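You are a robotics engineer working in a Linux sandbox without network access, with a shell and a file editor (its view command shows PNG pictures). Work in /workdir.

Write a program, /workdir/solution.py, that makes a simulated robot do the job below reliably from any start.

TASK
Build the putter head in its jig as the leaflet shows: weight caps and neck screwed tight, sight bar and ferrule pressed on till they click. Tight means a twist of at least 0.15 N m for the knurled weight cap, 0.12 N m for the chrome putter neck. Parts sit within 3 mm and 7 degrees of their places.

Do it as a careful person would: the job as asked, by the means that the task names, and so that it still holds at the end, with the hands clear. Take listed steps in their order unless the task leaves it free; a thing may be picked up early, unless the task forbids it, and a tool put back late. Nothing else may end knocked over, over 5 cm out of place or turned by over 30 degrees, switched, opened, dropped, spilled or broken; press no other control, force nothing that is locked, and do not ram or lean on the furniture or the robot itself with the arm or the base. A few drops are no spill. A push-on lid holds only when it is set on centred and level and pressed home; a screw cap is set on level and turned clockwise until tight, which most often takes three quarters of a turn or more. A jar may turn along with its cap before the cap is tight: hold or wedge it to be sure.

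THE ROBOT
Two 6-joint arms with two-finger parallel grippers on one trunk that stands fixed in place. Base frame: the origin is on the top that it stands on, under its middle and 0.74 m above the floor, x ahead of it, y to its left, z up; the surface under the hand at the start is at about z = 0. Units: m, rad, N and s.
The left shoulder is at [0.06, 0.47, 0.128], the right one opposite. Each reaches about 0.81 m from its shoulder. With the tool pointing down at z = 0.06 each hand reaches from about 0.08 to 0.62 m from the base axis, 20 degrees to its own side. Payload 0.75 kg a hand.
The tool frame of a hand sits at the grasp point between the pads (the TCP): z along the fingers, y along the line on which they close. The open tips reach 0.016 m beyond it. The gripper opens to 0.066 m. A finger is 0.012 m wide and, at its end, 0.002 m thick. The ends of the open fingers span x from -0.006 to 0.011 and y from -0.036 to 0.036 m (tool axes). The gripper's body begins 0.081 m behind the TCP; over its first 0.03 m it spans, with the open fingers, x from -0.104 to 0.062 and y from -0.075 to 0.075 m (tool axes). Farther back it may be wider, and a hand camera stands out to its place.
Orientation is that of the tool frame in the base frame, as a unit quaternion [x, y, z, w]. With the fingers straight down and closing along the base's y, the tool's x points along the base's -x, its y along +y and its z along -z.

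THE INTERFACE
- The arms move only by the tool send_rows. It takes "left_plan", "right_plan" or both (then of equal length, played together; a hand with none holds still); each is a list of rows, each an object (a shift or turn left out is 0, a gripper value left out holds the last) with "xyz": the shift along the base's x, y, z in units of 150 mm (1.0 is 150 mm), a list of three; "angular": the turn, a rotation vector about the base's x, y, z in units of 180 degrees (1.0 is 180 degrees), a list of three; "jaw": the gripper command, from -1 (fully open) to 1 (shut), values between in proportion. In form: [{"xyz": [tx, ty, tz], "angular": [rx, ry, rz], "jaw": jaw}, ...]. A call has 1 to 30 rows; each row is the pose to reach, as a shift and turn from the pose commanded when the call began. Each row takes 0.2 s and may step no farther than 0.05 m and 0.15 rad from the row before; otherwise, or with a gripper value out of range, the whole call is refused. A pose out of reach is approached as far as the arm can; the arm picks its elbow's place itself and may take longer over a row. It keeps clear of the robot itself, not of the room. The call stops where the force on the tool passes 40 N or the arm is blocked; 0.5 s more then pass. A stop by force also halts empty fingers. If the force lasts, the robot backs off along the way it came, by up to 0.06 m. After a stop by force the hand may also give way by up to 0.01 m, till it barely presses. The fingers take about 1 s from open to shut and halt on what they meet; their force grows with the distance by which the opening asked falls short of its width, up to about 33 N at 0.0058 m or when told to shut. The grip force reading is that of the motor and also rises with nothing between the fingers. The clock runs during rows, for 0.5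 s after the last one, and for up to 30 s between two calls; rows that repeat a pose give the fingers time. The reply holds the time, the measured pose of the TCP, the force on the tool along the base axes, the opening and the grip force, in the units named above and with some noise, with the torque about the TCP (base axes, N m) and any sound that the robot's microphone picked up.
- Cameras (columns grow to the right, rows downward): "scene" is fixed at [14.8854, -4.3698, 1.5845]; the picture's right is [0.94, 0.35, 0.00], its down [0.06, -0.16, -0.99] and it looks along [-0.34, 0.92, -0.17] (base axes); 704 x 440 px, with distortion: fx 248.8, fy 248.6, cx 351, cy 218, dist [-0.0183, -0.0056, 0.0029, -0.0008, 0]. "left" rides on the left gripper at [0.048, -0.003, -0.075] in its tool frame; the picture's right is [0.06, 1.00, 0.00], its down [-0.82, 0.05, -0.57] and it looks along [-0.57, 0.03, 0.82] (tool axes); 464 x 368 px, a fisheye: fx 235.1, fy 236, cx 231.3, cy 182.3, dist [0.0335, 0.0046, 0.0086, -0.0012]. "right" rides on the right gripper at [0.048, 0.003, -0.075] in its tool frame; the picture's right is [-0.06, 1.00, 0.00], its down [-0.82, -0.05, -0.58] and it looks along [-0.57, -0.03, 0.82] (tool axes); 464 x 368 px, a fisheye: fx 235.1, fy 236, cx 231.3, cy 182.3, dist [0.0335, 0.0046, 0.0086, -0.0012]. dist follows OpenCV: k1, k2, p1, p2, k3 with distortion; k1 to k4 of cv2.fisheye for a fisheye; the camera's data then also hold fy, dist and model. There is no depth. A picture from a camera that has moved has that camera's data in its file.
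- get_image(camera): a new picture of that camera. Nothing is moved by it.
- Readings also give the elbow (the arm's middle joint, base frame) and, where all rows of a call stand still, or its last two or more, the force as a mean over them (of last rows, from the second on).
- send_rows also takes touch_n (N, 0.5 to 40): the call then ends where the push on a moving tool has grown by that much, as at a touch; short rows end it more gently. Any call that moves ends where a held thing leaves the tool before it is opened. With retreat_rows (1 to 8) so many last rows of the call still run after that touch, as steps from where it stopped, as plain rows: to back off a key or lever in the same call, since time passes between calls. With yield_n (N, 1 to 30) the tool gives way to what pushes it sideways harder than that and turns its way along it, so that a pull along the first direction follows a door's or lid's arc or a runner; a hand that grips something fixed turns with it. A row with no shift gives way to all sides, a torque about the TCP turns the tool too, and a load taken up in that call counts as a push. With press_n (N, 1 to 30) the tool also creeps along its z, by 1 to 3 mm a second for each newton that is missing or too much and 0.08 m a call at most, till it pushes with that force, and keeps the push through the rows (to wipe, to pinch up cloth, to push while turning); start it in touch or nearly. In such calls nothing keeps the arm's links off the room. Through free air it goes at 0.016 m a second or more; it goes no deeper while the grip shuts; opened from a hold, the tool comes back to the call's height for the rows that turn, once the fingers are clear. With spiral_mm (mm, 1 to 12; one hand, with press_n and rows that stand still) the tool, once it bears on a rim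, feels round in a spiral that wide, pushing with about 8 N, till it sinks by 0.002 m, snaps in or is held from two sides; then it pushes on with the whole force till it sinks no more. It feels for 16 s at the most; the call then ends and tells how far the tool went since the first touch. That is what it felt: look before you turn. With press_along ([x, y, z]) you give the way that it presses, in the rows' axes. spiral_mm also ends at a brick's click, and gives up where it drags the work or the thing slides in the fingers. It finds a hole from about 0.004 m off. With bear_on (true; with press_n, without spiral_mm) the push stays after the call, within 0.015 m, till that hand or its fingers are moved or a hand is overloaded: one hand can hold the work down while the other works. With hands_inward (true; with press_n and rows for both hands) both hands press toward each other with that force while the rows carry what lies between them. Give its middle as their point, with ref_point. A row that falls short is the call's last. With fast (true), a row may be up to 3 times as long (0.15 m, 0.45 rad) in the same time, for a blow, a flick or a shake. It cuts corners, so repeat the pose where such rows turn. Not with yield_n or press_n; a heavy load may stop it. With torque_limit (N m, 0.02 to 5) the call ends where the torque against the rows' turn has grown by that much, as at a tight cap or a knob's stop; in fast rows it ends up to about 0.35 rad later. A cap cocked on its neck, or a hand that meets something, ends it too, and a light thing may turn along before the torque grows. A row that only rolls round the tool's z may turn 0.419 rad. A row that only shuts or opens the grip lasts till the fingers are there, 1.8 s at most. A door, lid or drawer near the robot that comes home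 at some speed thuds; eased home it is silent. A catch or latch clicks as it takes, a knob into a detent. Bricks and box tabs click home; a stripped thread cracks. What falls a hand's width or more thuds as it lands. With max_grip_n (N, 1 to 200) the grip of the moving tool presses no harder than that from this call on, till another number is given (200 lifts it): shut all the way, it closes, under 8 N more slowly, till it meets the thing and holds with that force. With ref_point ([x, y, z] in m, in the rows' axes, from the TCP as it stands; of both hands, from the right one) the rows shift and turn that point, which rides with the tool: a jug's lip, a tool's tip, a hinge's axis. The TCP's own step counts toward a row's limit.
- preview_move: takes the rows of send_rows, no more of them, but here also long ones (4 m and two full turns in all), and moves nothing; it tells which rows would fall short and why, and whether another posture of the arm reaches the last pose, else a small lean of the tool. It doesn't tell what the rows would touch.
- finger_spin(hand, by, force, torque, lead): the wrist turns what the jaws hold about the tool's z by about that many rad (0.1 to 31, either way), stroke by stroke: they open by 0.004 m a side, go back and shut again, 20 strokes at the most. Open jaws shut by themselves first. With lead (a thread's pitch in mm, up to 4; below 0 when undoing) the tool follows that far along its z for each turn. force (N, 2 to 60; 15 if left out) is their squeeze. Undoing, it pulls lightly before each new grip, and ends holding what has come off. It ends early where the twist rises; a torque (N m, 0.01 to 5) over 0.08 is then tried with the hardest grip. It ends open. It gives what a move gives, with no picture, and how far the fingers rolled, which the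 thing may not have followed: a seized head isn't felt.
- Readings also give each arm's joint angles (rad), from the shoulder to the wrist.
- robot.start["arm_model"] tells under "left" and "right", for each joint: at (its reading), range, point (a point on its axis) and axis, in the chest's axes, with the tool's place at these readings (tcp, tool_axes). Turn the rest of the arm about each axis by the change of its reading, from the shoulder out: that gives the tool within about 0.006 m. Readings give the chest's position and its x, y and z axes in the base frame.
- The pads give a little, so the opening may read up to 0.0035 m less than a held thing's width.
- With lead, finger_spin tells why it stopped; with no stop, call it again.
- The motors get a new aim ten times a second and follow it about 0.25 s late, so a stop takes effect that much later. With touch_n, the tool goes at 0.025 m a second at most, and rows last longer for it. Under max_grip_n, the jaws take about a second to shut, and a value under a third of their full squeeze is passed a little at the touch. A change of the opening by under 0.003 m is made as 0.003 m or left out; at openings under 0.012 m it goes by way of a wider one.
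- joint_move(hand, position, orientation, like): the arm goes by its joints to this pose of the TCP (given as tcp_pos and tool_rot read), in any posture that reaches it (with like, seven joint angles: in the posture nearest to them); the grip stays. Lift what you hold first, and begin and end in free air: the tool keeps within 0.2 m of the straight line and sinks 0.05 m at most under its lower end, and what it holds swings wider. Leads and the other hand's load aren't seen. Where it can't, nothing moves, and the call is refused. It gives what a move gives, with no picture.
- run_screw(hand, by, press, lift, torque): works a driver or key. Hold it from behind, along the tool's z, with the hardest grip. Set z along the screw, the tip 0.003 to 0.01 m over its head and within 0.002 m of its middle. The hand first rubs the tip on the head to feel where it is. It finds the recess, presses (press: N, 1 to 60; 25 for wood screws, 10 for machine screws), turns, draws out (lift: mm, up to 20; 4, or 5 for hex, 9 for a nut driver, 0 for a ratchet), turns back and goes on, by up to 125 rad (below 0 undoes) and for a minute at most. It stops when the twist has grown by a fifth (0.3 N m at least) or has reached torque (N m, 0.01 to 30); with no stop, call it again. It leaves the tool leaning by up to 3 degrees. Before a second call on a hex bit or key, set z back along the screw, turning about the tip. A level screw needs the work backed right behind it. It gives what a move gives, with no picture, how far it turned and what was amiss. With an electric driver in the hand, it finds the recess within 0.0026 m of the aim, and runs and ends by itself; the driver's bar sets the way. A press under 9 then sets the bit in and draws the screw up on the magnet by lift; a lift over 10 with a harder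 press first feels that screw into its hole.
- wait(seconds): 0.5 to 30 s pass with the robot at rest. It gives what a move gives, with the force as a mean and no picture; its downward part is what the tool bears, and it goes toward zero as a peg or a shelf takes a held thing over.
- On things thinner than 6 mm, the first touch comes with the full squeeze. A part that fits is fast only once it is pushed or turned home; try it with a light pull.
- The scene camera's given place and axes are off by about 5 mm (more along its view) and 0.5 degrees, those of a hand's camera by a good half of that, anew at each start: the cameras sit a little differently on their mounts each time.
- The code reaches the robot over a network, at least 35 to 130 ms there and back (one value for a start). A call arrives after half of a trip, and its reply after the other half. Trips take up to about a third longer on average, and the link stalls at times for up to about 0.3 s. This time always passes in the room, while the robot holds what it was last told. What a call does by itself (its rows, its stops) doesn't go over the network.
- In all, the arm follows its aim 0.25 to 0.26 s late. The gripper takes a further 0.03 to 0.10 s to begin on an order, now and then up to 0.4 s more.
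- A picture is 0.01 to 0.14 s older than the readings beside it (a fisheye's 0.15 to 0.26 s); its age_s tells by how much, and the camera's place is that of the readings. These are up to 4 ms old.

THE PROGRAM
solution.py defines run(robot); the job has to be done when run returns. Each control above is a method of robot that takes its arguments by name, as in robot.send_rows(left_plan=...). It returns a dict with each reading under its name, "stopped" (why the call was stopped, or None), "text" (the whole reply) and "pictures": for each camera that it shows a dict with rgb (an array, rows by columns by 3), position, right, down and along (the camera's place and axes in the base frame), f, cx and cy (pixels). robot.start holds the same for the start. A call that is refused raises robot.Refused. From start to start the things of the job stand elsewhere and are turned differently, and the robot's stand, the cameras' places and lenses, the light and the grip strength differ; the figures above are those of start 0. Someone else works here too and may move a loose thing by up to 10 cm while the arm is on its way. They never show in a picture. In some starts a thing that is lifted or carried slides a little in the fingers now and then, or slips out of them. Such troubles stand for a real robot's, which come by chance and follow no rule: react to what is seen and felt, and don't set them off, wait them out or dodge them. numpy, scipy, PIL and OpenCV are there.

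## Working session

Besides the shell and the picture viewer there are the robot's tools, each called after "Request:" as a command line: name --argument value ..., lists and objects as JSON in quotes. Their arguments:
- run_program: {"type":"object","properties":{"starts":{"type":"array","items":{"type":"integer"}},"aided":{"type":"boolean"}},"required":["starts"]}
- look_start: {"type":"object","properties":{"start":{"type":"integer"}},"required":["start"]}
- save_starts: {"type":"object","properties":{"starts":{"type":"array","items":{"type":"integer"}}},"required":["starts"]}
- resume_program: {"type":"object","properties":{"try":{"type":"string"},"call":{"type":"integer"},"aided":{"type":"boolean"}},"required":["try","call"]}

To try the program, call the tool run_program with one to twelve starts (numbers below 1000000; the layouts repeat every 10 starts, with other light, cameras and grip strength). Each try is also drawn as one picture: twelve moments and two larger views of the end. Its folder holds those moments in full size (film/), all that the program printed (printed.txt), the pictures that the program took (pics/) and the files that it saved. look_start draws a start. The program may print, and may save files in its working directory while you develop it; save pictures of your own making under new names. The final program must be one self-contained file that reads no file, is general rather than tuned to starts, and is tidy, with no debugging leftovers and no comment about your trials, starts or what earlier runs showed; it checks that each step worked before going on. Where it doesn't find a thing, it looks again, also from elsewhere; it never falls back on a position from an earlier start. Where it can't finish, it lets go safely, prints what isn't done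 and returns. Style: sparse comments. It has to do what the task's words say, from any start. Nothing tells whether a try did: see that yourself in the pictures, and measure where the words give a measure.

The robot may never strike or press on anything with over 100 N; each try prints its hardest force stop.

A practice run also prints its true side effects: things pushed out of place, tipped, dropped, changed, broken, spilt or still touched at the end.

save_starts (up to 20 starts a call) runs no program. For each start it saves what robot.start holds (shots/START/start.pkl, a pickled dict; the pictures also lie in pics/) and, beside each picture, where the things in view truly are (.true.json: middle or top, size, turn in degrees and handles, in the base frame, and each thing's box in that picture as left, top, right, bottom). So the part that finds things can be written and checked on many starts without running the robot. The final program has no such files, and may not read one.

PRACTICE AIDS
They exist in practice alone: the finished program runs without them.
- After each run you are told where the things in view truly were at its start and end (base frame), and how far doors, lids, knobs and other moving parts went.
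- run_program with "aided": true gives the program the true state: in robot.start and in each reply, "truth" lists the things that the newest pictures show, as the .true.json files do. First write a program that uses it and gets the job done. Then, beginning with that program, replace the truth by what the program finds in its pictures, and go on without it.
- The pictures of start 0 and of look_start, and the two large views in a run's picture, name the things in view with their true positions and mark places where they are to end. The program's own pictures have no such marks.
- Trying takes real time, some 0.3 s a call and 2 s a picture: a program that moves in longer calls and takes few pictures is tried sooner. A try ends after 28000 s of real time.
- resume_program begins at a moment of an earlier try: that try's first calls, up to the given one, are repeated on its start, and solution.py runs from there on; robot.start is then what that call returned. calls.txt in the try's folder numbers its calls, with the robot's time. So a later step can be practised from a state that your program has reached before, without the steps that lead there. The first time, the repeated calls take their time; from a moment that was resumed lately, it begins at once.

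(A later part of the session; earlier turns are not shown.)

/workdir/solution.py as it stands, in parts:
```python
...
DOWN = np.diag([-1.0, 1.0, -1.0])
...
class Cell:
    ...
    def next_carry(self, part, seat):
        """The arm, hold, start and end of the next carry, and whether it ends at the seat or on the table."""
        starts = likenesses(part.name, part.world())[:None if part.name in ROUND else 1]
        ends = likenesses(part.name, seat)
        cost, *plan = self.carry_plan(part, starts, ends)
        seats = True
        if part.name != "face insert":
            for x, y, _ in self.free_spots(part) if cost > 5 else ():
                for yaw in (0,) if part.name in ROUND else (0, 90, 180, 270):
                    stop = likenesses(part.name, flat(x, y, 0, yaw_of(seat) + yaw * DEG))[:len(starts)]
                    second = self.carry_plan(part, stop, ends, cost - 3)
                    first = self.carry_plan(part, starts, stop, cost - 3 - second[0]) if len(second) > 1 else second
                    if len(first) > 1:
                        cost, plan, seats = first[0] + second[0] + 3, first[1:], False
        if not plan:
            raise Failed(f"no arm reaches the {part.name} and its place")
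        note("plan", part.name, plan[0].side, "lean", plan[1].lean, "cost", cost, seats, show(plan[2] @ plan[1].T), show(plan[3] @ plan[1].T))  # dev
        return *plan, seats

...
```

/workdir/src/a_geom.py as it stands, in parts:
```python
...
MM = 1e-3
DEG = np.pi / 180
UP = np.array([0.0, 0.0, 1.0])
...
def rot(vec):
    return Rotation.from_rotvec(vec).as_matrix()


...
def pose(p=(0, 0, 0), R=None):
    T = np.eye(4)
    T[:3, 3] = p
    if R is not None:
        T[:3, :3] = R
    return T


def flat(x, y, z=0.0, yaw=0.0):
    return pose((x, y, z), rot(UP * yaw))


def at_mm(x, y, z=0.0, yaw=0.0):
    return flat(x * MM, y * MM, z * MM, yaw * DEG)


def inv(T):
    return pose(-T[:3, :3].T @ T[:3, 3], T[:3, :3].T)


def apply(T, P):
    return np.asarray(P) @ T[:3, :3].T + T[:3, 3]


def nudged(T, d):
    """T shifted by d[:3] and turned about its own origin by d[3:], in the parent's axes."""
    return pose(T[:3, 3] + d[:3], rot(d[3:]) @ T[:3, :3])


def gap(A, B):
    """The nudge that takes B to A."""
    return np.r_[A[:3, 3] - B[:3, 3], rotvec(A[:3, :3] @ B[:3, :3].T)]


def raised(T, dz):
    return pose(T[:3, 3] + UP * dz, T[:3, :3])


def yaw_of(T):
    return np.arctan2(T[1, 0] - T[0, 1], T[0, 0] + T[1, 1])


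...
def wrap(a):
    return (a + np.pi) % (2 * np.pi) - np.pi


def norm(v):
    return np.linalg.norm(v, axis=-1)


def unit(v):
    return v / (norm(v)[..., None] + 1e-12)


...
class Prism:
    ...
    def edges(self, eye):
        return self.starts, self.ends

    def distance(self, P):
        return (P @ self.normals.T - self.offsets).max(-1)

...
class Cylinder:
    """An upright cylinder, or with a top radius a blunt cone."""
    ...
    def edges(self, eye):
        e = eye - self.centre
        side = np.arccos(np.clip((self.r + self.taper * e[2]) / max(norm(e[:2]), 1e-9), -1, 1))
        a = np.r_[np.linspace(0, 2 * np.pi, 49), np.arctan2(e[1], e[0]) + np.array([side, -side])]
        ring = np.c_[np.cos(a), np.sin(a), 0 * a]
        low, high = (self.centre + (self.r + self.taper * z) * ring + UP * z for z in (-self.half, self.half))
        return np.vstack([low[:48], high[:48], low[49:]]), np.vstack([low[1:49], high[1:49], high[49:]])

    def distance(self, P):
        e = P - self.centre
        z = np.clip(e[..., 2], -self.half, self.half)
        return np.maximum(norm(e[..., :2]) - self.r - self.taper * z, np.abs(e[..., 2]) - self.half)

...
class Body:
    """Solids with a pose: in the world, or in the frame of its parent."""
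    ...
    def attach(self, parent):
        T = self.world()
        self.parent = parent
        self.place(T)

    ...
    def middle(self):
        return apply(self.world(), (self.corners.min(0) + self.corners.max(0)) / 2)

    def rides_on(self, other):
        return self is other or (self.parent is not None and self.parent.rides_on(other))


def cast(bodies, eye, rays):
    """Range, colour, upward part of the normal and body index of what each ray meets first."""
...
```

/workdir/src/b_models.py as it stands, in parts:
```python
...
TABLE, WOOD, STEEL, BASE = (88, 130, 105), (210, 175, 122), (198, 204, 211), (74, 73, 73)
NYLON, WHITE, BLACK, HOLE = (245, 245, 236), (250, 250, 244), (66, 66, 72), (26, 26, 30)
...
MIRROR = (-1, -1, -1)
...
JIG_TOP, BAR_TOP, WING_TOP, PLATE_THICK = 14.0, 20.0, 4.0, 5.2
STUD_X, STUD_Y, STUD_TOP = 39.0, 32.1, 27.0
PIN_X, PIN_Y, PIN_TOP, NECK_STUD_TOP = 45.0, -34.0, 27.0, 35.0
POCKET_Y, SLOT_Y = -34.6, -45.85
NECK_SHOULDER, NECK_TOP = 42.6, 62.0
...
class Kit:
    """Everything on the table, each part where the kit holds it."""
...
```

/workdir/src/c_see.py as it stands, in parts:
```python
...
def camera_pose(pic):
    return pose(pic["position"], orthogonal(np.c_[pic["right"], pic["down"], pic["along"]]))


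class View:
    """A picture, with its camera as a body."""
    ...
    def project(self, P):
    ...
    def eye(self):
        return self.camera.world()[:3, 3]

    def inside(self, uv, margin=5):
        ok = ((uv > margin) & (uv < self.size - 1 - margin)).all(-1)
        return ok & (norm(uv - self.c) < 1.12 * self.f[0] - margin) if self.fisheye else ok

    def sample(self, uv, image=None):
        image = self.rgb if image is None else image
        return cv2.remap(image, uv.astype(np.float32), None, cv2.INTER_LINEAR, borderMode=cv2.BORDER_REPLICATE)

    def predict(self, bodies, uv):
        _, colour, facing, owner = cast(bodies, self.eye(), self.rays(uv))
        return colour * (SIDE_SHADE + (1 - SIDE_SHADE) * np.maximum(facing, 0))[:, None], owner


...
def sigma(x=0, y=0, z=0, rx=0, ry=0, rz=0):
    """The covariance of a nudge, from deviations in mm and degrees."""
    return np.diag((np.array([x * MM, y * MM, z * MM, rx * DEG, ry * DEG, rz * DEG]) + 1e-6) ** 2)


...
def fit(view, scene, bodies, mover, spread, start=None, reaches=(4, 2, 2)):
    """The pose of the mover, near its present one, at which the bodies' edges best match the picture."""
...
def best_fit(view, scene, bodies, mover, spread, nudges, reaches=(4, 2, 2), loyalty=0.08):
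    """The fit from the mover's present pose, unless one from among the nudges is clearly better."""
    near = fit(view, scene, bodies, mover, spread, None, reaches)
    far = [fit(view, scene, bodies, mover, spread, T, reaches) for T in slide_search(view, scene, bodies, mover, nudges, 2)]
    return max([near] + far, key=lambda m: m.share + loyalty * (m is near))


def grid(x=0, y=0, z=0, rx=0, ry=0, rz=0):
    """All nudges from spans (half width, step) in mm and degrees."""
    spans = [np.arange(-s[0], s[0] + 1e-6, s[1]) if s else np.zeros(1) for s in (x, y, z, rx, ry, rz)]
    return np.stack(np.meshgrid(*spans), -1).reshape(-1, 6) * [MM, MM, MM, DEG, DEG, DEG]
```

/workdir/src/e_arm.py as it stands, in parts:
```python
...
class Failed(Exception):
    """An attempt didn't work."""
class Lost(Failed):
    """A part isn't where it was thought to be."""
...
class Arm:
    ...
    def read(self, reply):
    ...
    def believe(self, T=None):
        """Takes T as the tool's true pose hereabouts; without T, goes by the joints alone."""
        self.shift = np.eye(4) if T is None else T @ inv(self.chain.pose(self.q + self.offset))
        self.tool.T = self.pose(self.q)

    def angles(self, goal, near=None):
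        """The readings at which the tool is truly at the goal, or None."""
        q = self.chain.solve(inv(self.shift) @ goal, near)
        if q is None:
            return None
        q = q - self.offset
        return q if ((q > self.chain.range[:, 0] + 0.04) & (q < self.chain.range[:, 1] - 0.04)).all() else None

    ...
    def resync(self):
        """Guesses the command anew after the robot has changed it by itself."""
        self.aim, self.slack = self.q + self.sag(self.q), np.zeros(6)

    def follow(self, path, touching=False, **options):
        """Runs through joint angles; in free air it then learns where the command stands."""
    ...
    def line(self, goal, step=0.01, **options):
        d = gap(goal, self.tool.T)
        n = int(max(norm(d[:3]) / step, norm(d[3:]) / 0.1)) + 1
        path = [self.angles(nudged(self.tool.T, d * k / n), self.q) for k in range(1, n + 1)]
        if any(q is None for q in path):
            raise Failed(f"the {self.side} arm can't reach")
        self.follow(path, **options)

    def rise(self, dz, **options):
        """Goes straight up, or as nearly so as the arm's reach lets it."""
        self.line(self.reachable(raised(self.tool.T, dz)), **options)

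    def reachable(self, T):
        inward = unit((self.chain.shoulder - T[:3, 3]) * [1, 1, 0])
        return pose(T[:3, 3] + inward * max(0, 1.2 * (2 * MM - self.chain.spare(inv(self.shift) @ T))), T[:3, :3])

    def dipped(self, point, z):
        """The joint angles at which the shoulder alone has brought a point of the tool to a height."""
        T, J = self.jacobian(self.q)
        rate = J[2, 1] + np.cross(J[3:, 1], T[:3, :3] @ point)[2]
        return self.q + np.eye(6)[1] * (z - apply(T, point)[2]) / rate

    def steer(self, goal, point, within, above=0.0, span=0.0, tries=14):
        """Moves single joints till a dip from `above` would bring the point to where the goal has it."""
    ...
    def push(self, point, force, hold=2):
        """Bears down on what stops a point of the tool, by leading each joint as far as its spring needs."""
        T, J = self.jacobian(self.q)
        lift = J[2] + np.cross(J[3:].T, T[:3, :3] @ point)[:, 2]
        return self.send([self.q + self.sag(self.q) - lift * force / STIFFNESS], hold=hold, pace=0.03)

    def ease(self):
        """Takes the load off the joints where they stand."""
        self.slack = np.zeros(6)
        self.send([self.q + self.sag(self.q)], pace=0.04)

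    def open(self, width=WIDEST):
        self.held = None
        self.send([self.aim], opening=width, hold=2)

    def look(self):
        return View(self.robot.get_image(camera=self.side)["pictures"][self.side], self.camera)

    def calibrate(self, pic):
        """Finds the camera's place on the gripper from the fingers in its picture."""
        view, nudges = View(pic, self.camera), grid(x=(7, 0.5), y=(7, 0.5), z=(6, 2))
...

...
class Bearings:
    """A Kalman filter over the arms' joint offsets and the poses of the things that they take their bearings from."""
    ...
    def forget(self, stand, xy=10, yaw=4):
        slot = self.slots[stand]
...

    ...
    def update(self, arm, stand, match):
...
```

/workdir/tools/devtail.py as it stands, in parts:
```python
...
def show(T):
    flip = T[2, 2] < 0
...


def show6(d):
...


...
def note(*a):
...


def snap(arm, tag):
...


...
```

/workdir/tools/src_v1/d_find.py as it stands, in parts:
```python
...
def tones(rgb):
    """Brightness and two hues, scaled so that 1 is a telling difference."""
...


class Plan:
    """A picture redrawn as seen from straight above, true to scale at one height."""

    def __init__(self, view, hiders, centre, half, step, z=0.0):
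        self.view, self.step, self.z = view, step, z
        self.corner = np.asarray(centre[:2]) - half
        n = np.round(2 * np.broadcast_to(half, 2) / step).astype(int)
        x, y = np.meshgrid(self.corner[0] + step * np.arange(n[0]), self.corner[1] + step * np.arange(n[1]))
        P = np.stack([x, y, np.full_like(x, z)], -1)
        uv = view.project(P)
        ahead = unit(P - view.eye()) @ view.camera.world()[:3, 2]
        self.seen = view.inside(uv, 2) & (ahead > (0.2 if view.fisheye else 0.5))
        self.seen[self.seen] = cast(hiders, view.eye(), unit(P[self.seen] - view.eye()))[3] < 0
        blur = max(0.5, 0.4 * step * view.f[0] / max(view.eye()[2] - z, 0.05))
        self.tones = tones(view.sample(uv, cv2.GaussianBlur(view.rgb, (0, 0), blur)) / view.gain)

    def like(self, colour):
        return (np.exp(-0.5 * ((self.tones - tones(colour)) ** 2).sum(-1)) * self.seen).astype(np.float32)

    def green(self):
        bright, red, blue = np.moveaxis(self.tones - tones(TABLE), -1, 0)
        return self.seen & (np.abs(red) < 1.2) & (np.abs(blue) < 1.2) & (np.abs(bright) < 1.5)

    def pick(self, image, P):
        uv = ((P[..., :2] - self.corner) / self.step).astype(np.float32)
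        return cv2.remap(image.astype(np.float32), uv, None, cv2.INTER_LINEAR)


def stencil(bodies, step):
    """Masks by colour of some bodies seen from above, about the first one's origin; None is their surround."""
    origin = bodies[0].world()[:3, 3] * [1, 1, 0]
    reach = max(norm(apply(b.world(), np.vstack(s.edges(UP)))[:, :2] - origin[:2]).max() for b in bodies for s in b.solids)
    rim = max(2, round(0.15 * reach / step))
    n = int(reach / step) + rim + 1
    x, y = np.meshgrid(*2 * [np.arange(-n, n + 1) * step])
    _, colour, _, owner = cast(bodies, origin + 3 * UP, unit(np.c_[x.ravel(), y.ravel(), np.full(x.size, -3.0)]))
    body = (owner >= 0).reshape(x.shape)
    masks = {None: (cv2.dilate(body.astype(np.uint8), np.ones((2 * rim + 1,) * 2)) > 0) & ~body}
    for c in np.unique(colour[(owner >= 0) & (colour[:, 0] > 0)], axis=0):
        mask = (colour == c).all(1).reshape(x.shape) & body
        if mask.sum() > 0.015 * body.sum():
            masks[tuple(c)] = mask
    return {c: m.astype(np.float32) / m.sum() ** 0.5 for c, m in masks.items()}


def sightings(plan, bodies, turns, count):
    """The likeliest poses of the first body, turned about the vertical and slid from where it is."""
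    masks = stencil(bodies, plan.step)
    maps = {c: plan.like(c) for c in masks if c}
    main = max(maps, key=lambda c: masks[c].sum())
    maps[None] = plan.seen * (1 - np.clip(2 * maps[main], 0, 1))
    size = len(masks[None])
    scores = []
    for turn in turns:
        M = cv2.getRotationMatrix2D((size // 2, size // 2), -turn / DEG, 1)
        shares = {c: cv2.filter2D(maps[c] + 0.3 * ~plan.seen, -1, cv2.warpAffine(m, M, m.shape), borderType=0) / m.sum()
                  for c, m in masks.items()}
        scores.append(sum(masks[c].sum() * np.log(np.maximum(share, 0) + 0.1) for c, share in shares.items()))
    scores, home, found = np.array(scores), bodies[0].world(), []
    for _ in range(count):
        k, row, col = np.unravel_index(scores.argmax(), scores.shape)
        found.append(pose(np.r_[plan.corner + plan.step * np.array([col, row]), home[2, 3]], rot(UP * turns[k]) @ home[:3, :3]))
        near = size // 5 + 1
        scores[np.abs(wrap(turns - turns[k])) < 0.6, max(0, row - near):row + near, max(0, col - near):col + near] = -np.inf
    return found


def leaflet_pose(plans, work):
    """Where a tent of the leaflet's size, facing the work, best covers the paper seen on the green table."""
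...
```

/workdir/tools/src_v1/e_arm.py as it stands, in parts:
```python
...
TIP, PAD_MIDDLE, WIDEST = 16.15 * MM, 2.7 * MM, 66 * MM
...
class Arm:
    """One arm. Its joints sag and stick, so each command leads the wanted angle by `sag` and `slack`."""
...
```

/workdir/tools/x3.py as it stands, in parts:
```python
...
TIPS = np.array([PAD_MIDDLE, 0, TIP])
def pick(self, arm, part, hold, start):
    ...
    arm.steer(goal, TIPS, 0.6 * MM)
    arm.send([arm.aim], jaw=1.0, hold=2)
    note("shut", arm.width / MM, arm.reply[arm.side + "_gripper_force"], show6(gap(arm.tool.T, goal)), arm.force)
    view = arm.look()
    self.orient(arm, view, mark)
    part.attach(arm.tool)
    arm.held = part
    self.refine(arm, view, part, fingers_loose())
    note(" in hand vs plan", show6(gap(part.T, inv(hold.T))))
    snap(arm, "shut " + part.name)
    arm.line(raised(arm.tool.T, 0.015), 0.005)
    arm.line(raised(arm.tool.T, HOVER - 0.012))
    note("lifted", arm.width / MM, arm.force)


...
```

View /workdir/view/a.png

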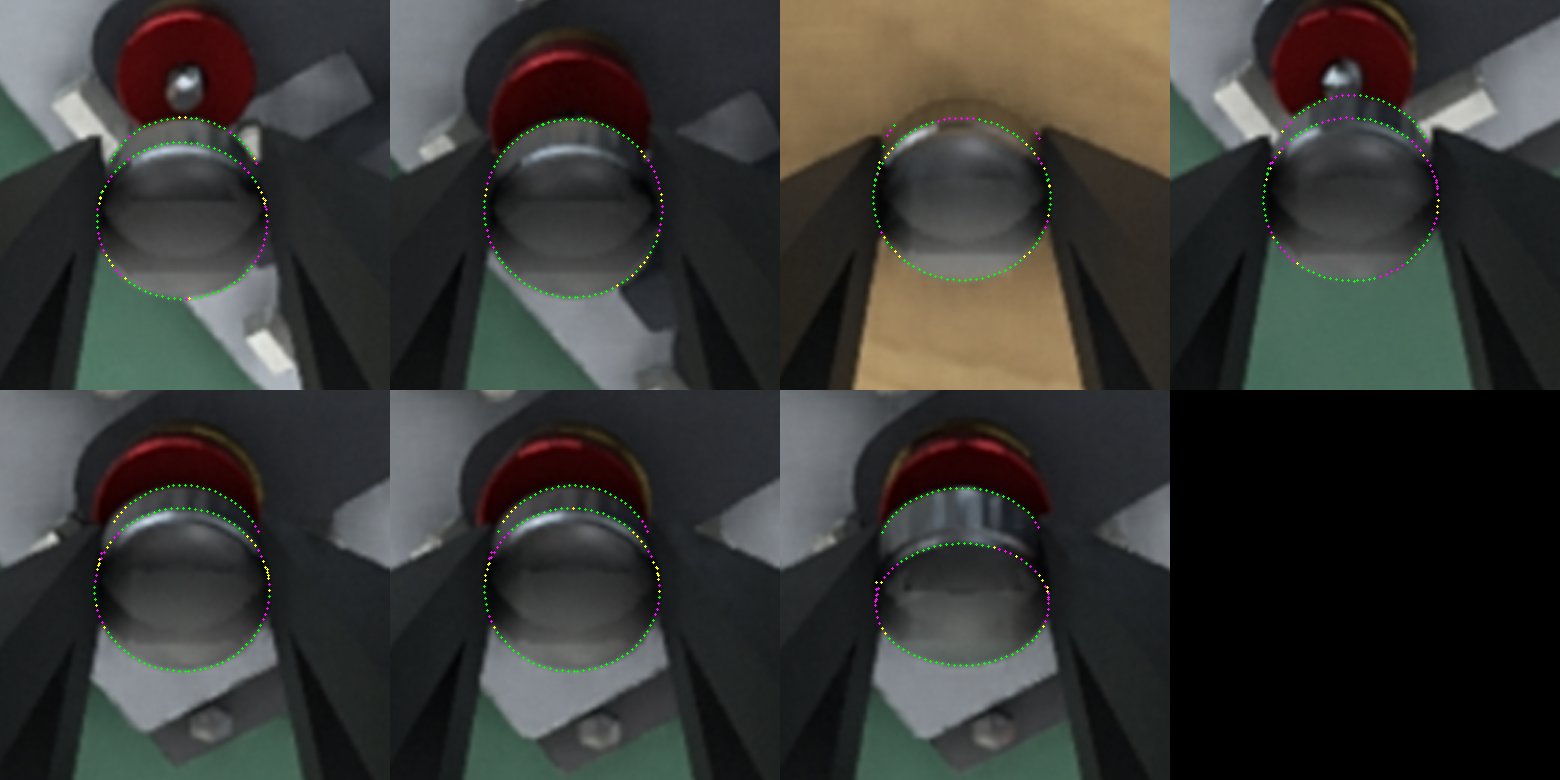

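```bash
cd /workdir && python3 - <<'EOF'
p='/workdir/src/d_find.py';s=open(p).read()
old=s[s.index('class Plan:'):s.index('def stencil(')]
new='''def alike(a, b):
    return np.exp(-0.5 * ((a - b) ** 2).sum(-1)).astype(np.float32)


class Plan:
    """A picture redrawn as seen from straight above, true to scale at one height."""

    def __init__(self, view, hiders, centre, half, step, z=0.0, known=None):
        self.view, self.step, self.z = view, step, z
        self.corner = np.asarray(centre[:2]) - half
        n = np.round(2 * np.broadcast_to(half, 2) / step).astype(int)
        x, y = np.meshgrid(self.corner[0] + step * np.arange(n[0]), self.corner[1] + step * np.arange(n[1]))
        P = np.stack([x, y, np.full_like(x, z)], -1)
        uv = view.project(P)
        ahead = unit(P - view.eye()) @ view.camera.world()[:3, 2]
        self.seen = view.inside(uv, 2) & (ahead > (0.2 if view.fisheye else 0.5))
        self.seen[self.seen] = cast(hiders, view.eye(), unit(P[self.seen] - view.eye()))[3] < 0
        blur = max(0.5, 0.4 * step * view.f[0] / max(view.eye()[2] - z, 0.05))
        self.tones = tones(view.sample(uv, cv2.GaussianBlur(view.rgb, (0, 0), blur)) / view.gain)
        self.odd = self.seen.astype(np.float32)
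        if known:
            expected = view.predict(known, uv[self.seen])[0]
            self.odd[self.seen] = (1 - alike(self.tones[self.seen], tones(np.abs(expected)))) * (expected[:, 0] > 0)
            self.odd = cv2.morphologyEx(self.odd, cv2.MORPH_OPEN, np.ones((3, 3)))

    def like(self, colour):
        return self.odd if colour == MIRROR else alike(self.tones, tones(colour)) * (0.2 * self.seen + 0.8 * self.odd)

    def green(self):
        bright, red, blue = np.moveaxis(self.tones - tones(TABLE), -1, 0)
        return self.seen & (np.abs(red) < 1.2) & (np.abs(blue) < 1.2) & (np.abs(bright) < 1.5)

    def pick(self, image, P):
        uv = ((P[..., :2] - self.corner) / self.step).astype(np.float32)
        return cv2.remap(image.astype(np.float32), uv, None, cv2.INTER_LINEAR)


'''
s=s.replace(old,new)
s=s.replace('''    for c in np.unique(colour[(owner >= 0) & (colour[:, 0] > 0)], axis=0):''','''    for c in np.unique(colour[owner >= 0], axis=0):''')
s=s.replace('''norm(apply(b.world(), np.vstack(s.edges(UP)))[:, :2] - origin[:2]).max() for b in bodies for s in b.solids)''','''norm(apply(b.world(), b.corners)[:, :2] - origin[:2]).max() for b in bodies)''')
s=s.replace('''    maps[None] = plan.seen * (1 - np.clip(2 * maps[main], 0, 1))''','''    maps[None] = (plan.seen * (1 - np.clip(2 * maps[main], 0, 1))).astype(np.float32)''')
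s=s.replace('''maps[c] + 0.3 * ~plan.seen, -1''','''maps[c] + np.float32(0.2) * ~plan.seen, -1''')
open(p,'w').write(s)
EOF
cat > src/f_cell.py <<'EOF'


# ---------------------------------------------------------------- ways to hold each part

# Where the fingertips go in the part's frame (mm), the heading of the closing line (degrees), the width there.
GRIPS = {
    "frame": [((0, -12, 7), 0, 13.6)],
    "damper": [((0, 0, 8), 90, 10), ((0, 0, 8), 0, 40)],
    "face insert": [((0, 0, 15), 90, 4)],
    "brass ring": [((0, 0, 2), 0, 26)],
    "red ring": [((0, 0, 2), 0, 26)],
    "weight cap": [((0, 0, 3), 0, 24)],
    "crown plate": [((0, 24, 1), 0, 34)],
    "sight bar": [((0, 0, 5), 0, 10), ((0, 0, 5), 90, 54)],
    "neck": [((0, 0, 14), 0, 16)],
    "ferrule": [((0, 0, 5), 0, 14)],
}
# Turns (degrees about x, y) by which a part can come to lie; those in the second list leave it as good as upright.
LYING = {"frame": [(180, 0)], "crown plate": [(180, 0)], "damper": [(90, 0)], "face insert": [(90, 0)],
         "sight bar": [(0, 90), (0, -90), (0, 180)], "brass ring": [(90, 0)], "red ring": [(90, 0)],
         "weight cap": [(90, 0), (180, 0)], "neck": [(93, 0)], "ferrule": [(90, 0)]}
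REVERSIBLE = ("damper", "face insert", "sight bar")
SCREWED = ("weight cap", "neck")
HOVER = 0.045


class Hold:
    """The tool's pose in the frame of the part that it grips."""

    def __init__(self, name, tips, closing, width, lean, cost):
        R = rot(UP * (closing - 90) * DEG) @ rot([0, -lean * DEG, 0]) @ DOWN
        tips = np.array(tips) * MM + UP * 5 * MM * abs(np.sin(lean * DEG))
        self.T = pose(tips - R @ [0 if name in SCREWED and not lean else PAD_MIDDLE, 0, TIP], R)
        self.width, self.lean = width * MM, lean
        self.cost = cost + 0.08 * abs(lean) + 0.5 * (lean > 0) + 0.7 * (lean != 0)


def holds(name, grips):
    return [Hold(name, tips, closing + flip, width, lean, 0.7 * k) for k, (tips, closing, width) in enumerate(grips)
            for flip in ((0,) if name in ROUND else (0, 180)) for lean in (0, -12, 12, -20, 20, -28, 28, -35, 35, -42, 42)]


def likenesses(name, T):
    """The poses that are as good as T, with a slight liking for T itself."""
    turns = range(0, 360, 30) if name in ROUND else (0, 180) if name in REVERSIBLE else (0,)
    return [(T @ at_mm(0, 0, 0, a), 0.5 * (name in REVERSIBLE and a > 0)) for a in turns]


def resting(body, rx=0, ry=0):
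    """The body's pose when it lies turned like this on the table, with its middle over the origin."""
    R = rot([rx * DEG, ry * DEG, 0])
    P = body.corners @ R.T
    return pose(-np.r_[(P.min(0) + P.max(0))[:2] / 2, P[:, 2].min()], R)


# ---------------------------------------------------------------- the work cell

class Cell:
    """The arms among the things on the table: where these are, and how to get about."""

    def __init__(self, robot):
        self.robot, self.kit = robot, Kit()
        self.arms = [Arm(robot, side, robot.start) for side in ("right", "left")]
        self.fixtures = [self.kit.leaflet, Body("mast", [Cylinder(0, 0, 50, 0, 700, BLACK)])]
        self.bases = [Body("base", [Cylinder(0, 0, 115, 0, 25, BLACK)], flat(*arm.chain.shoulder[:2])) for arm in self.arms]
        self.landmarks = self.kit.stands + [self.kit.plate]
        self.bearings = Bearings(self.arms, self.landmarks)
        self.missing, self.mirages = set(), []

    def things(self, *but):
        return [b for b in self.kit.bodies if b not in self.missing and b not in but]

    def scene(self, arm):
        return self.things() + [self.kit.leaflet] + arm.bodies

    def family(self, body):
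        return [b for b in self.things() if b.rides_on(body)]

    def obstacles(self, *but):
        return self.things(*but) + self.fixtures + self.bases

    def survey(self):
        kit, pic = self.kit, self.robot.start["pictures"]["scene"]
        for arm in self.arms:
            arm.calibrate(self.robot.start["pictures"][arm.side])
        view = View(pic, Body("camera", [], camera_pose(pic)))
        plan = Plan(view, [], (0.3, 0), np.array([0.42, 0.7]), 0.004, 0.01)
        for stand in kit.stands:
            family, found = self.family(stand), []
            for stand.T in sightings(plan, family, np.arange(0, 360, 7.5) * DEG, 4):
                found.append(fit(view, family, family, stand, sigma(6, 6, rz=5), reaches=(7, 4, 2)))
            stand.T = max(found, key=lambda m: m.share).T
            note("survey", stand.name, [m.share for m in found], show(stand.T))  # dev
        kit.leaflet.T, _ = leaflet_pose([Plan(view, kit.bodies, (0.45, 0), np.array([0.6, 0.8]), 0.005)], kit.jig.T[:2, 3])
        kit.leaflet.attach(kit.jig)

    # ------------------------------------------------------------ planning

    def nearby(self, T, *but):
        return [b for b in self.obstacles(*but) if b in self.fixtures or norm(b.world()[:2, 3] - T[:2, 3]) < 0.3]

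    def effort(self, arm, T, width, part, stretch=6 * MM):
        """How awkward it is to come down to this tool pose; infinite where it can't be done."""
        spare = min(arm.chain.spare(T), arm.chain.spare(raised(T, HOVER)))
        q = arm.angles(T) if spare > stretch else None
        if q is None or abs(q[5]) > 2.8 or q[4] < 0.25:
            return np.inf
        fingers, rest = arm.room(q, width + 5 * MM, self.nearby(T, part))
        if fingers < 0.3 * MM or rest < -10 * MM:
            return np.inf
        return 2 / (1 + fingers / MM) + max(0, 1 - rest / 0.03) ** 2 * 3 + max(0, 1 - spare / 0.03) ** 2 * 3 + 0.2 * q[5] ** 2

    def easiest(self, arm, hold, part, poses):
        return min(((self.effort(arm, T @ hold.T, hold.width, part) + cost, T) for T, cost in poses), key=lambda c: c[0])

    def carry_plan(self, part, starts, ends, limit=np.inf, grips=None):
        """The easiest way for one arm to take the part from one of some poses to one of some others."""
        best = (limit,)
        for hold in sorted(holds(part.name, grips or GRIPS[part.name]), key=lambda h: h.cost):
            for arm in self.arms:
                if hold.cost < best[0]:
                    first, start = self.easiest(arm, hold, part, starts)
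                    if hold.cost + first < best[0]:
                        second, end = self.easiest(arm, hold, part, ends)
                        if hold.cost + first + second < best[0]:
                            best = (hold.cost + first + second, arm, hold, start, end)
        return best

    def free_spots(self, part, arms, count=3):
        """Bare places on the table that these arms reach."""
        P = np.array([(x, y, 0.004) for x in np.arange(0.06, 0.5, 0.02) for y in np.arange(-0.4, 0.4, 0.02)])
        size = norm(apply(resting(part), part.corners)[:, :2]).max()
        room = np.min([b.distance(P) for b in self.obstacles(part)], axis=0) - size
        spare = np.min([[arm.chain.spare(pose(p + UP * HOVER, DOWN)) for p in P] for arm in arms], axis=0)
        score = np.minimum(room, 0.04) + np.minimum(spare, 0.04) - 0.1 * norm(P - self.kit.jig.T[:3, 3])
        score[(room < 0.012) | (self.fixtures[1].distance(P) < 0.1)] = -np.inf
        spots = []
        while len(spots) < count and score.max() > -np.inf:
            spots.append(P[score.argmax()])
            score[norm(P - spots[-1]) < 0.05] = -np.inf
        return spots

    def next_carry(self, part, goal):
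        """The arm, hold, start and end of the next carry, and whether it ends at the goal or on the table."""
        starts = likenesses(part.name, part.world())[:None if part.name in ROUND else 1]
        ends = likenesses(part.name, goal)
        cost, *plan = self.carry_plan(part, starts, ends)
        direct = True
        for x, y, _ in self.free_spots(part, self.arms) if cost > 5 and part is not self.kit.insert else ():
            for yaw in (0,) if part.name in ROUND else (0, 90, 180, 270):
                stop = likenesses(part.name, flat(x, y, 0, yaw_of(goal) + yaw * DEG) @ resting(part))[:len(starts)]
                second = self.carry_plan(part, stop, ends, cost - 3)
                first = self.carry_plan(part, starts, stop, cost - 3 - second[0]) if len(second) > 1 else second
                if len(first) > 1:
                    cost, plan, direct = first[0] + second[0] + 3, first[1:], False
        if not plan:
            raise Failed(f"no arm reaches the {part.name} and its place")
        note("plan", part.name, plan[0].side, "lean", plan[1].lean, "cost", cost, direct, show(plan[2] @ plan[1].T), show(plan[3] @ plan[1].T))  # dev
        return *plan, direct

    # ------------------------------------------------------------ moving about

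    def route(self, arm, q):
        """Joint angles from here to q, lifted so that the hand clears everything on the way."""
        things, height, best = self.obstacles(arm.held), arm.pose(q)[2, 3], (-np.inf, None)
        for lift, pull in ((0, 0), (0.015, 0), (0.03, 0), (0.06, 0.03), (0.1, 0.06), (0.16, 0.1), (0.24, 0.12)):
            path = []
            for k in np.linspace(0, 1, int(np.abs(q - arm.q).max() / 0.1) + 5)[1:-1]:
                step = arm.q + k * (q - arm.q)
                T, arch = arm.pose(step), min(1.0, 4 * k, 4 * (1 - k))
                T[2, 3] = max(T[2, 3], arm.tool.T[2, 3] * (1 - k) + height * k) + lift * arch
                T[:3, 3] += unit((arm.chain.shoulder - T[:3, 3]) * [1, 1, 0]) * pull * arch
                lifted = arm.angles(arm.reachable(T), step)
                path.append(step if lifted is None else lifted)
            checks = np.vstack([np.linspace(a, b, 3)[1:] for a, b in zip([arm.q] + path, path + [q])])
            room = np.array([min(arm.room(c, arm.width, things)) for c in checks])
            margin = (room - np.minimum(0.02, np.linspace(room[0], room[-1], len(room)) - 0.004)).min()
            if margin > best[0]:
                best = (margin, path)
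            if margin >= 0:
                break
        note("route", arm.side, lift, best[0] / MM, room.min() / MM)  # dev
        return best[1] + [q]

    def travel(self, arm, goal, opening=None):
        other = self.arms[arm is self.arms[0]]
        if not other.parked:
            self.park(other)
        if norm(goal[:3, 3] - arm.tool.T[:3, 3]) > 0.06:
            arm.believe()
        q, arm.parked = arm.angles(arm.reachable(goal)), False
        if q is None:
            raise Failed(f"the {arm.side} arm can't reach")
        arm.follow(self.route(arm, q), opening=opening, hold=2)

    def park(self, arm):
        outward = np.sign(arm.chain.shoulder[1])
        T = pose(arm.chain.shoulder * [1, 1, 0] + [0.27, 0.1 * outward, 0.2], rot(UP * 0.35 * outward) @ DOWN)
        arm.follow(self.route(arm, arm.angles(T)))
        arm.parked = True

    # ------------------------------------------------------------ seeing

    def landmark(self, P):
        """The thing on the table, if any, that an arm can take its bearings from near this point."""
        lying = [b for b in self.landmarks if b.parent is None and b not in self.missing]
        nearest = min(lying, key=lambda b: b.distance(P))
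        return nearest if nearest.distance(P) < 0.06 else None

    def orient(self, arm, view, stand):
        """Corrects the arm's pose by a stand in its picture; tells whether the stand was seen."""
        marks, scene, spread = self.family(stand), self.scene(arm), self.bearings.spread(arm, stand)
        match = fit(view, scene, marks, arm.tool, spread, reaches=(5, 3, 2))
        if match.share < 0.45 or np.trace(spread[:3, :3]) > 0.005 ** 2:
            nudges = grid(x=(30, 3), y=(30, 3), z=(8, 4), rz=(6, 3))
            match = best_fit(view, scene, marks, arm.tool, spread + sigma(8, 8, rz=2), nudges, (8, 5, 3, 2), 0.04)
        note("orient", arm.side, stand.name, match.share, show6(gap(match.T, arm.tool.T)), "global", show6(gap(match.T, arm.chain.pose(arm.q + arm.offset))))  # dev
        if match.share > 0.35:
            self.bearings.update(arm, stand, match)
        return match.share > 0.35

    def locate(self, arm, part, reach=10):
        """Looks where a part is thought to lie and corrects its place."""
        view, stand = arm.look(), self.landmark(part.middle())
        seen = self.orient(arm, view, stand) if stand else False
        if stand is not part:
            nudges = grid(x=(reach, 1), y=(reach, 1))
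            match = best_fit(view, self.scene(arm), [part], part, sigma(2, 2, rz=3), nudges, loyalty=0.1)
            note("locate", part.name, match.share, show6(gap(match.T, part.T)))  # dev
            seen = match.share > 0.42
            part.T = match.T if seen else part.T
        snap(arm, "locate " + part.name)  # dev
        return seen

    def check_hold(self, arm, view):
        """Corrects the held part's pose for any sliding in the fingers."""
        part, scene = arm.held, self.scene(arm)
        swing = 0.2 if part.name in ROUND and part is not self.kit.neck else 3
        match = fit(view, scene, [part], part, sigma(0.1 * swing, 0.3, 1, 0.2, swing, 0.2))
        nudges = grid(x=(6, 1), z=(8, 1), ry=(15, 3) if swing > 1 else 0)
        slid = best_fit(view, scene, [part], part, sigma(2, 0.3, 3, 0.3, 2 * swing, 0.3), nudges)
        note("hold", part.name, match.share, show6(gap(match.T, part.T)), "slid", slid.share, show6(gap(slid.T, part.T)), arm.width / MM)  # dev
        match = slid if slid.share > match.share + 0.1 else match
        part.T = match.T if match.share > 0.35 else part.T

    def spot(self, arm, view, part, centre):
        """The best match of a missing part anywhere round a point, and what it lies on."""
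        scene, best = self.scene(arm), (0.0, None, None)
        plan = Plan(view, arm.bodies + [self.kit.leaflet], centre, 0.15, 0.0012, 0.015, scene)
        part.parent = None
        for turn in [(0, 0)] + LYING[part.name]:
            part.T = resting(part, *turn)
            spins = np.arange(0, 1 if part.name in ROUND and turn[0] % 180 == 0 else 360, 12) * DEG
            top = apply(part.T, part.corners)[:, 2].max()
            for T in sightings(plan, [part], spins, 3):
                part.T, ray = T, None
                seen, height = part.middle() * [1, 1, 0] + UP * plan.z, 0.0
                for _ in range(2):
                    ray = (seen - view.eye()) * (height + 0.8 * top - plan.z) / (seen - view.eye())[2] * [1, 1, 0]
                    depth, _, _, owner = cast(self.things(), seen + ray + UP, -UP[None])
                    height = max(0.0, plan.z + 1 - depth[0])
                part.T = pose(T[:3, 3] + ray + UP * height, T[:3, :3])
                nudges = grid(x=(6, 1), y=(6, 1), rz=(8, 4) if len(spins) > 1 else 0)
                match = best_fit(view, scene + [part], [part], part, sigma(4, 4, rz=8), nudges, (5, 3, 2), 0)
                part.T = match.T
                score = match.share * presence(view, scene, part)
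                note("  spot", part.name, turn, show(part.T), match.share, score)  # dev
                if score > best[0] and all(norm(part.middle() - P) > 0.006 for P in self.mirages):
                    best = (score, part.T, self.things()[owner[0]] if owner[0] >= 0 else None)
        return best

    def vantage(self, centre, heading):
        """An arm and a tool pose from which its camera looks down on a point."""
        options = []
        for arm in self.arms:
            for turn in np.arange(-180, 180, 30) * DEG:
                for lean in (0, 20 * DEG):
                    R = rot(UP * turn) @ rot([0, -lean, 0]) @ DOWN
                    for back in (0, 0.05, 0.1):
                        inward = unit((arm.chain.shoulder - centre) * [1, 1, 0])
                        T = pose(centre * [1, 1, 0] + back * inward + rot(UP * turn) @ [0.04 - 0.2 * lean, 0, 0.1], R)
                        cost = self.effort(arm, raised(T, -0.02), WIDEST, None) + 30 * back + 2 * lean
                        options.append((cost + 1.5 * abs(wrap(turn - heading)) + 2 * arm.parked, arm, T))
        cost, arm, T = min(options, key=lambda o: o[0])
        return (arm, T) if cost < np.inf else (None, None)

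    def find(self, part):
        """Looks for a missing part from several places, beginning where it was last."""
        last = part.middle()
        heading = yaw_of(min(self.arms, key=lambda a: a.parked).tool.T @ pose(R=DOWN))
        for dx, dy, turn in ((0, 0, 0), (0, 0, 180), (0, 0, 90), (0.1, 0, 0), (-0.1, 0, 0), (0, 0.12, 0), (0, -0.12, 0)):
            centre = last + [dx, dy, 0]
            arm, T = self.vantage(centre, heading + turn * DEG)
            if arm is None:
                continue
            self.travel(arm, T, WIDEST)
            view, stand = arm.look(), self.landmark(centre * [1, 1, 0])
            if stand:
                self.orient(arm, view, stand)
            score, T, support = self.spot(arm, view, part, centre)
            part.T = pose(last) if T is None else T
            note("find", part.name, score, show(part.T), support and support.name)  # dev
            snap(arm, "find " + part.name)  # dev
            if score > 0.25:
                part.attach(support)
                self.missing.discard(part)
                if part in self.landmarks:
                    self.bearings.forget(part)
                return
        part.T = pose(last)
        raise Failed(f"the {part.name} is nowhere to be seen")
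EOF
cat >> src/d_find.py <<'EOF'


def presence(view, scene, body):
    """The share of a body's pixels that look more like it than like the scene without it."""
    uv = view.project(apply(body.world(), body.corners))
    uv = np.stack(np.meshgrid(*np.linspace(uv.min(0), uv.max(0), 40).T), -1).reshape(-1, 2)
    colour, owner = view.predict([body] + scene, uv)
    mine = (owner == 0) & view.inside(uv, 1)
    if mine.sum() < 20:
        return 0.0
    seen, behind = tones(view.sample(uv[mine][None])[0] / view.gain), view.predict(scene, uv[mine])[0]
    absent = np.where(behind[:, 0] < 0, 1.5, norm(seen - tones(np.abs(behind))))
    there = np.where(colour[mine, 0] < 0, 1.0, np.minimum(norm(seen - tones(np.abs(colour[mine]))), 5))
    return np.mean(1 / (1 + np.exp(np.clip(2 * (there - np.minimum(absent, 4.5)), -9, 9))))
EOF
cat > src/g_job.py <<'EOF'


# ---------------------------------------------------------------- the job

class Seat:
    """Where a part belongs (mm): it enters `entry` above its place, within `play`, and is let go `short` of it."""

    def __init__(self, part, base, place, entry, play, short=0, lead=(0, 0, 0), second=None, twist=None, clicks=False):
        self.part, self.base, self.T = part, base, at_mm(*place)
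        self.entry, self.play, self.short, self.lead = entry * MM, play * MM, short * MM, np.array(lead) * MM
        self.second, self.twist, self.clicks = second and second * MM, twist, clicks
        self.fast = False

    def world(self):
        return self.base.world() @ self.T


def leaflet_steps(kit):
    frame, deck = kit.frame, BAR_TOP + PLATE_THICK
    steps = [Seat(frame, kit.jig, (0, 5, JIG_TOP), 9, 1.4),
             Seat(kit.damper, frame, (0, POCKET_Y, 6), 14, 1.0, short=7),
             Seat(kit.insert, frame, (0, SLOT_Y, 3), 17, 0.6, short=4)]
    for pair, z, twist in ((kit.brass, WING_TOP, None), (kit.red, WING_TOP + 8, None), (kit.caps, WING_TOP + 16, 0.22)):
        steps += [Seat(part, frame, (s * STUD_X, STUD_Y, z), STUD_TOP - z, 1.1, twist=twist) for part, s in zip(pair, (1, -1))]
    return steps + [
        Seat(kit.plate, frame, (0, PIN_Y, BAR_TOP), NECK_STUD_TOP - BAR_TOP, 1.0, lead=(PIN_X, 0, 0), second=PIN_TOP - BAR_TOP),
        Seat(kit.bar, frame, (0, PIN_Y + 45, deck), 3.2, 0.6, clicks=True),
        Seat(kit.neck, frame, (PIN_X, PIN_Y, deck), NECK_STUD_TOP - deck, 1.1, twist=0.18),
        Seat(kit.ferrule, frame, (PIN_X, PIN_Y, deck + NECK_SHOULDER), NECK_TOP - NECK_SHOULDER, 0.8, clicks=True)]


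HOPS = [(0, 0)] + [(r * np.cos(a * DEG), r * np.sin(a * DEG)) for r, angles in (
    (1.2, (0, 180, 60, 240, 120, 300)), (2.4, (0, 180)), (2.1, (30, 210, 330, 150, 90, 270))) for a in angles]


class Job(Cell):
    def prepare(self):
        self.survey()
        arm, T = self.vantage(self.kit.jig.T[:3, 3], 0.0)
        self.travel(arm, T, WIDEST)
        if not self.orient(arm, arm.look(), self.kit.jig):
            raise Failed("the jig isn't found")

    def install(self, seat):
        """Gets one part into its seat, starting over from wherever it lies when something goes wrong."""
        part, trouble = seat.part, None
        for _ in range(10):
            try:
                if part in self.missing:
                    self.find(part)
                arm, hold, start, end, direct = self.next_carry(part, raised(seat.world(), seat.short))
                self.pick(arm, part, hold, start)
                if not direct:
                    self.set_down(arm, end)
                    continue
                seat.T = inv(seat.base.world()) @ raised(end, -seat.short)
                self.enter(arm, seat)
                self.fasten(arm, seat, hold)
                self.confirm(arm, seat)
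                return
            except Failed as e:
                trouble = e
                note("TROUBLE", part.name, repr(e))  # dev
                self.recover(part, isinstance(e, Lost))
        raise Failed(str(trouble))

    def recover(self, part, lost):
        arm = min(self.arms, key=lambda a: a.parked)
        if arm.held and not lost:
            try:
                arm.rise(0.03)
                return self.put_aside(arm)
            except Failed:
                lost = True
        if lost:
            part.attach(None)
            self.missing.add(part)
        arm.ease()
        arm.open(min(WIDEST, arm.width + 8 * MM))
        arm.rise(max(0.01, 0.1 - arm.tool.T[2, 3]))

    # ------------------------------------------------------------ taking and setting down

    def pick(self, arm, part, hold, start):
        part.place(start)
        self.travel(arm, raised(start @ hold.T, HOVER), WIDEST)
        for height in (0.02, 0):
            if not self.locate(arm, part):
                self.mirages += [part.middle()] * (part in self.unconfirmed)
                raise Lost(f"the {part.name} isn't where it was")
            goal = part.world() @ hold.T
            if self.effort(arm, goal, hold.width, part, 2 * MM) == np.inf:
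                raise Failed(f"the {part.name} can't be taken this way")
            if height:
                arm.line(raised(goal, height))
        self.unconfirmed.discard(part)
        openings = np.minimum(hold.width + np.array([12, 8, 5]) * MM, WIDEST)
        arm.open(max(openings, key=lambda w: min(arm.room(arm.angles(goal), w, self.nearby(goal, part))[0], 1.5 * MM)))
        arm.line(goal, 0.008)
        if not arm.steer(goal, TIPS, 0.6 * MM):
            raise Lost(f"the fingers don't get round the {part.name}")
        arm.open(0)
        note("shut", arm.width / MM, show6(gap(arm.tool.T, goal)), arm.force)  # dev
        if not -3.8 * MM < arm.width - hold.width < 2.5 * MM or arm.width < 1.5 * MM:
            raise Lost(f"the fingers missed the {part.name}")
        self.locate(arm, part, 2)
        part.attach(arm.tool)
        arm.held = part
        note(" in hand vs plan", show6(gap(part.T, inv(hold.T))))  # dev
        arm.rise(0.012, step=0.004)
        arm.rise(0.015)

    def set_down(self, arm, end):
        part = arm.held
        self.travel(arm, raised(end, 0.02) @ inv(part.T))
        self.check_hold(arm, arm.look())
        snap(arm, "down " + part.name)  # dev
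        arm.line(raised(end, 0.005) @ inv(part.T))
        arm.line(raised(end, -0.005) @ inv(part.T), 0.003, touching=True)
        there = part.world()
        note("set down", show6(gap(there, end)))  # dev
        self.release(arm, None, pose(np.r_[there[:2, 3], end[2, 3]], end[:3, :3]))
        if part in self.landmarks:
            self.bearings.forget(part, 4, 2)

    def put_aside(self, arm):
        part = arm.held
        ends = [flat(x, y, 0, yaw_of(part.world())) @ resting(part) for x, y, _ in self.free_spots(part, [arm], 6)]
        self.set_down(arm, min(ends, key=lambda T: self.effort(arm, raised(T, 2 * MM) @ inv(part.T), arm.width, part)))

    def release(self, arm, base, T):
        part = arm.held
        arm.ease()
        arm.open(arm.width + 8 * MM)
        part.parent = base
        part.place(T)
        arm.rise(0.028, step=0.007)

    # ------------------------------------------------------------ seating

    def check_work(self, arm):
        """Looks at the jig, at the frame in it, and at the part in the fingers."""
        view, frame = arm.look(), self.kit.frame
        if not self.orient(arm, view, self.kit.jig):
            raise Failed("the jig isn't seen")
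        if frame.parent is self.kit.jig:
            match = fit(view, self.scene(arm), self.family(frame), frame, sigma(0.2, 0.2, rz=0.2), reaches=(2, 2))
            frame.T = match.T if match.share > 0.4 else frame.T
            note(" frame", match.share, show(frame.T))  # dev
        if arm.held:
            self.check_hold(arm, view)
            snap(arm, "over " + arm.held.name)  # dev
        return view

    def height(self, seat):
        """How far the held part is above its place."""
        return (apply(seat.part.world(), seat.lead) - apply(seat.world(), seat.lead))[2]

    def probe(self, arm, seat, place, entry, span):
        """Aims the held part at a place and lets it down a little; tells how far it got below `entry`."""
        part = arm.held
        goal, point = raised(place, entry) @ inv(part.T), apply(part.T, seat.lead)
        arm.steer(goal, point, max(0.3 * MM, seat.play / 3), 0.003, span)
        arm.follow([arm.dipped(point, apply(goal, point)[2] - d * MM) for d in (-1, 2, 5)], touching=True)
        note("PROBE", part.name, show6(gap(place, seat.world())), "->", show6(gap(part.world(), raised(seat.world(), entry))), arm.force)  # dev
        return entry - self.height(seat)

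    def here(self, seat, turn=0.0):
        """The seat's pose, slid to where the held part has entered and turned about that point."""
        R, at = rot(UP * turn) @ seat.world()[:3, :3], apply(seat.part.world(), seat.lead)
        return pose(np.r_[at[:2], seat.world()[2, 3]] - R @ seat.lead, R)

    def enter(self, arm, seat):
        """Brings the held part over its seat, and hops about till it goes in."""
        part = arm.held
        self.travel(arm, raised(seat.world(), seat.entry + 0.02) @ inv(part.T))
        for height in (0.009, 0.003):
            self.check_work(arm)
            arm.line(raised(seat.world(), seat.entry + height) @ inv(part.T))
        across = yaw_of(arm.tool.T @ pose(R=DOWN)) + np.pi / 2 * (part in (self.kit.insert, self.kit.bar))
        for k, hop in enumerate(HOPS):
            if k % 3 == 0:
                self.check_work(arm)
            place = nudged(seat.world(), np.r_[rot(UP * across) @ [*hop, 0] * seat.play, 0, 0, 0])
            sunk = self.probe(arm, seat, place, seat.entry, 0 if part.name in ROUND else 0.06 if seat.second else 0.03)
            if sunk > (1.6 * MM if seat.twist or seat.entry < 5 * MM else 2.2 * MM) and self.descend(arm, seat):
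                return
            arm.ease()
            arm.rise(seat.entry + 0.0035 - self.height(seat), step=0.004)
        raise Failed(f"the {part.name} doesn't go into its place")

    def descend(self, arm, seat):
        """Takes a part that has entered down to its place; tells whether it got there."""
        part = arm.held
        if seat.second:
            for turn in (0, 0.7, -0.7, 1.4, -1.4, None):
                if turn is None:
                    return False
                place = self.here(seat, turn * DEG)
                arm.line(raised(place, seat.second + 0.003) @ inv(part.T), 0.004, touching=True)
                if self.probe(arm, seat, place, seat.second, 0.09) > 2.2 * MM:
                    break
        turn = wrap(yaw_of(part.world()) - yaw_of(seat.world()))
        arm.line(raised(self.here(seat, turn), seat.short - 0.002) @ inv(part.T), 0.004, touching=True)
        note("descended", part.name, self.height(seat) / MM, arm.force)  # dev
        if seat.twist:
            return self.height(seat) < seat.entry - 1.6 * MM
        if seat.clicks:
            return self.press(arm, apply(part.T, seat.lead), lambda: "click" in arm.heard, (6, 12, 18, 24, 30))
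        enough = 2 * MM if seat.short else 1.2 * MM
        return self.press(arm, part.T[:3, 3], lambda: self.height(seat) < seat.short + enough, (4, 9, 16) if seat.short else (4, 8))

    def press(self, arm, point, done, forces):
        arm.heard = ""
        for force in forces:
            if done() or not arm.push(point, force):
                break
            note(" push", force, apply(arm.tool.T, point) / MM, arm.force, arm.width / MM)  # dev
        return done()

    def fasten(self, arm, seat, hold):
        part = arm.held
        if seat.twist:
            arm.ease()
            arm.held = None
            part.attach(seat.base)
            for _ in range(3):
                arm.read(self.robot.finger_spin(hand=arm.side, by=18, force=15, torque=seat.twist, lead=1.0))
                arm.resync()
                note("spin", show(arm.tool.T), arm.width / MM, arm.torque)  # dev
                if arm.stopped:
                    break
            arm.held = part
        self.release(arm, seat.base, seat.world())

    def proud(self, arm, seat):
        """How far a part that was let go stands above its place."""
        arm.open()
        view, part = self.check_work(arm), seat.part
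        part.T = seat.T
        nudges = grid(z=(12, 1)) + np.eye(6)[2] * 10 * MM
        match = best_fit(view, self.scene(arm), [part], part, sigma(0.2, 0.2, 3, 0.3, 0.3, 0.3), nudges)
        part.T = match.T
        note("PROUD", part.name, match.share, show6(gap(match.T, seat.T)))  # dev
        snap(arm, "free " + part.name)  # dev
        if match.share < 0.35:
            raise Lost(f"the {part.name} isn't seen in its place")
        return match.T[2, 3] - seat.T[2, 3]

    def confirm(self, arm, seat):
        for _ in range(3):
            if self.proud(arm, seat) < 1.5 * MM:
                seat.part.T = seat.T
                return
            if not seat.short:
                break
            arm = self.tamp(seat)
        raise Failed(f"the {seat.part.name} isn't home")

    def tamp(self, seat):
        """Pushes a part home with the tips of the shut fingers."""
        part = seat.part
        top = part.corners[:, 2].max()
        poses = [(part.world(), 0)]
        _, *plan = self.carry_plan(part, poses, poses, grips=[((0, 0, top / MM + 1), 0, 0)])
        if not plan:
            raise Failed(f"no arm reaches the {part.name}")
        arm, hold = plan[:2]
        self.travel(arm, raised(part.world() @ hold.T, 0.015), 0)
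        self.check_work(arm)
        goal = raised(part.world() @ hold.T, 0.002)
        arm.line(goal)
        arm.steer(goal, TIPS, 0.8 * MM)
        home = raised(seat.world() @ hold.T, -1 * MM)
        arm.line(raised(home, -0.002), 0.003, touching=True)
        note("tamp", show6(gap(arm.tool.T, home)), arm.force)  # dev
        self.press(arm, TIPS, lambda: arm.tool.T[2, 3] - home[2, 3] < 0.7 * MM, (6, 12, 20, 28))
        note("tamped", show6(gap(arm.tool.T, home)), arm.force)  # dev
        arm.ease()
        arm.rise(0.03)
        return arm


def run(robot):
    job = Job(robot)
    steps = leaflet_steps(job.kit)
    try:
        job.prepare()
        while steps:
            job.install(steps[0])
            steps.pop(0)
    except (Failed, robot.Refused) as e:
        print(f"Not finished: {e}. Not fitted: {', '.join(seat.part.name for seat in steps)}.")
    for arm in job.arms:
        if not arm.parked:
            job.park(arm)
EOF
sed -i 's/self.missing, self.mirages = set(), \[\]/self.missing, self.unconfirmed, self.mirages = set(), set(), []/; s/                self.missing.discard(part)/                self.missing.discard(part)\n                self.unconfirmed.add(part)/' src/f_cell.py
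```

```text
(no output)
```

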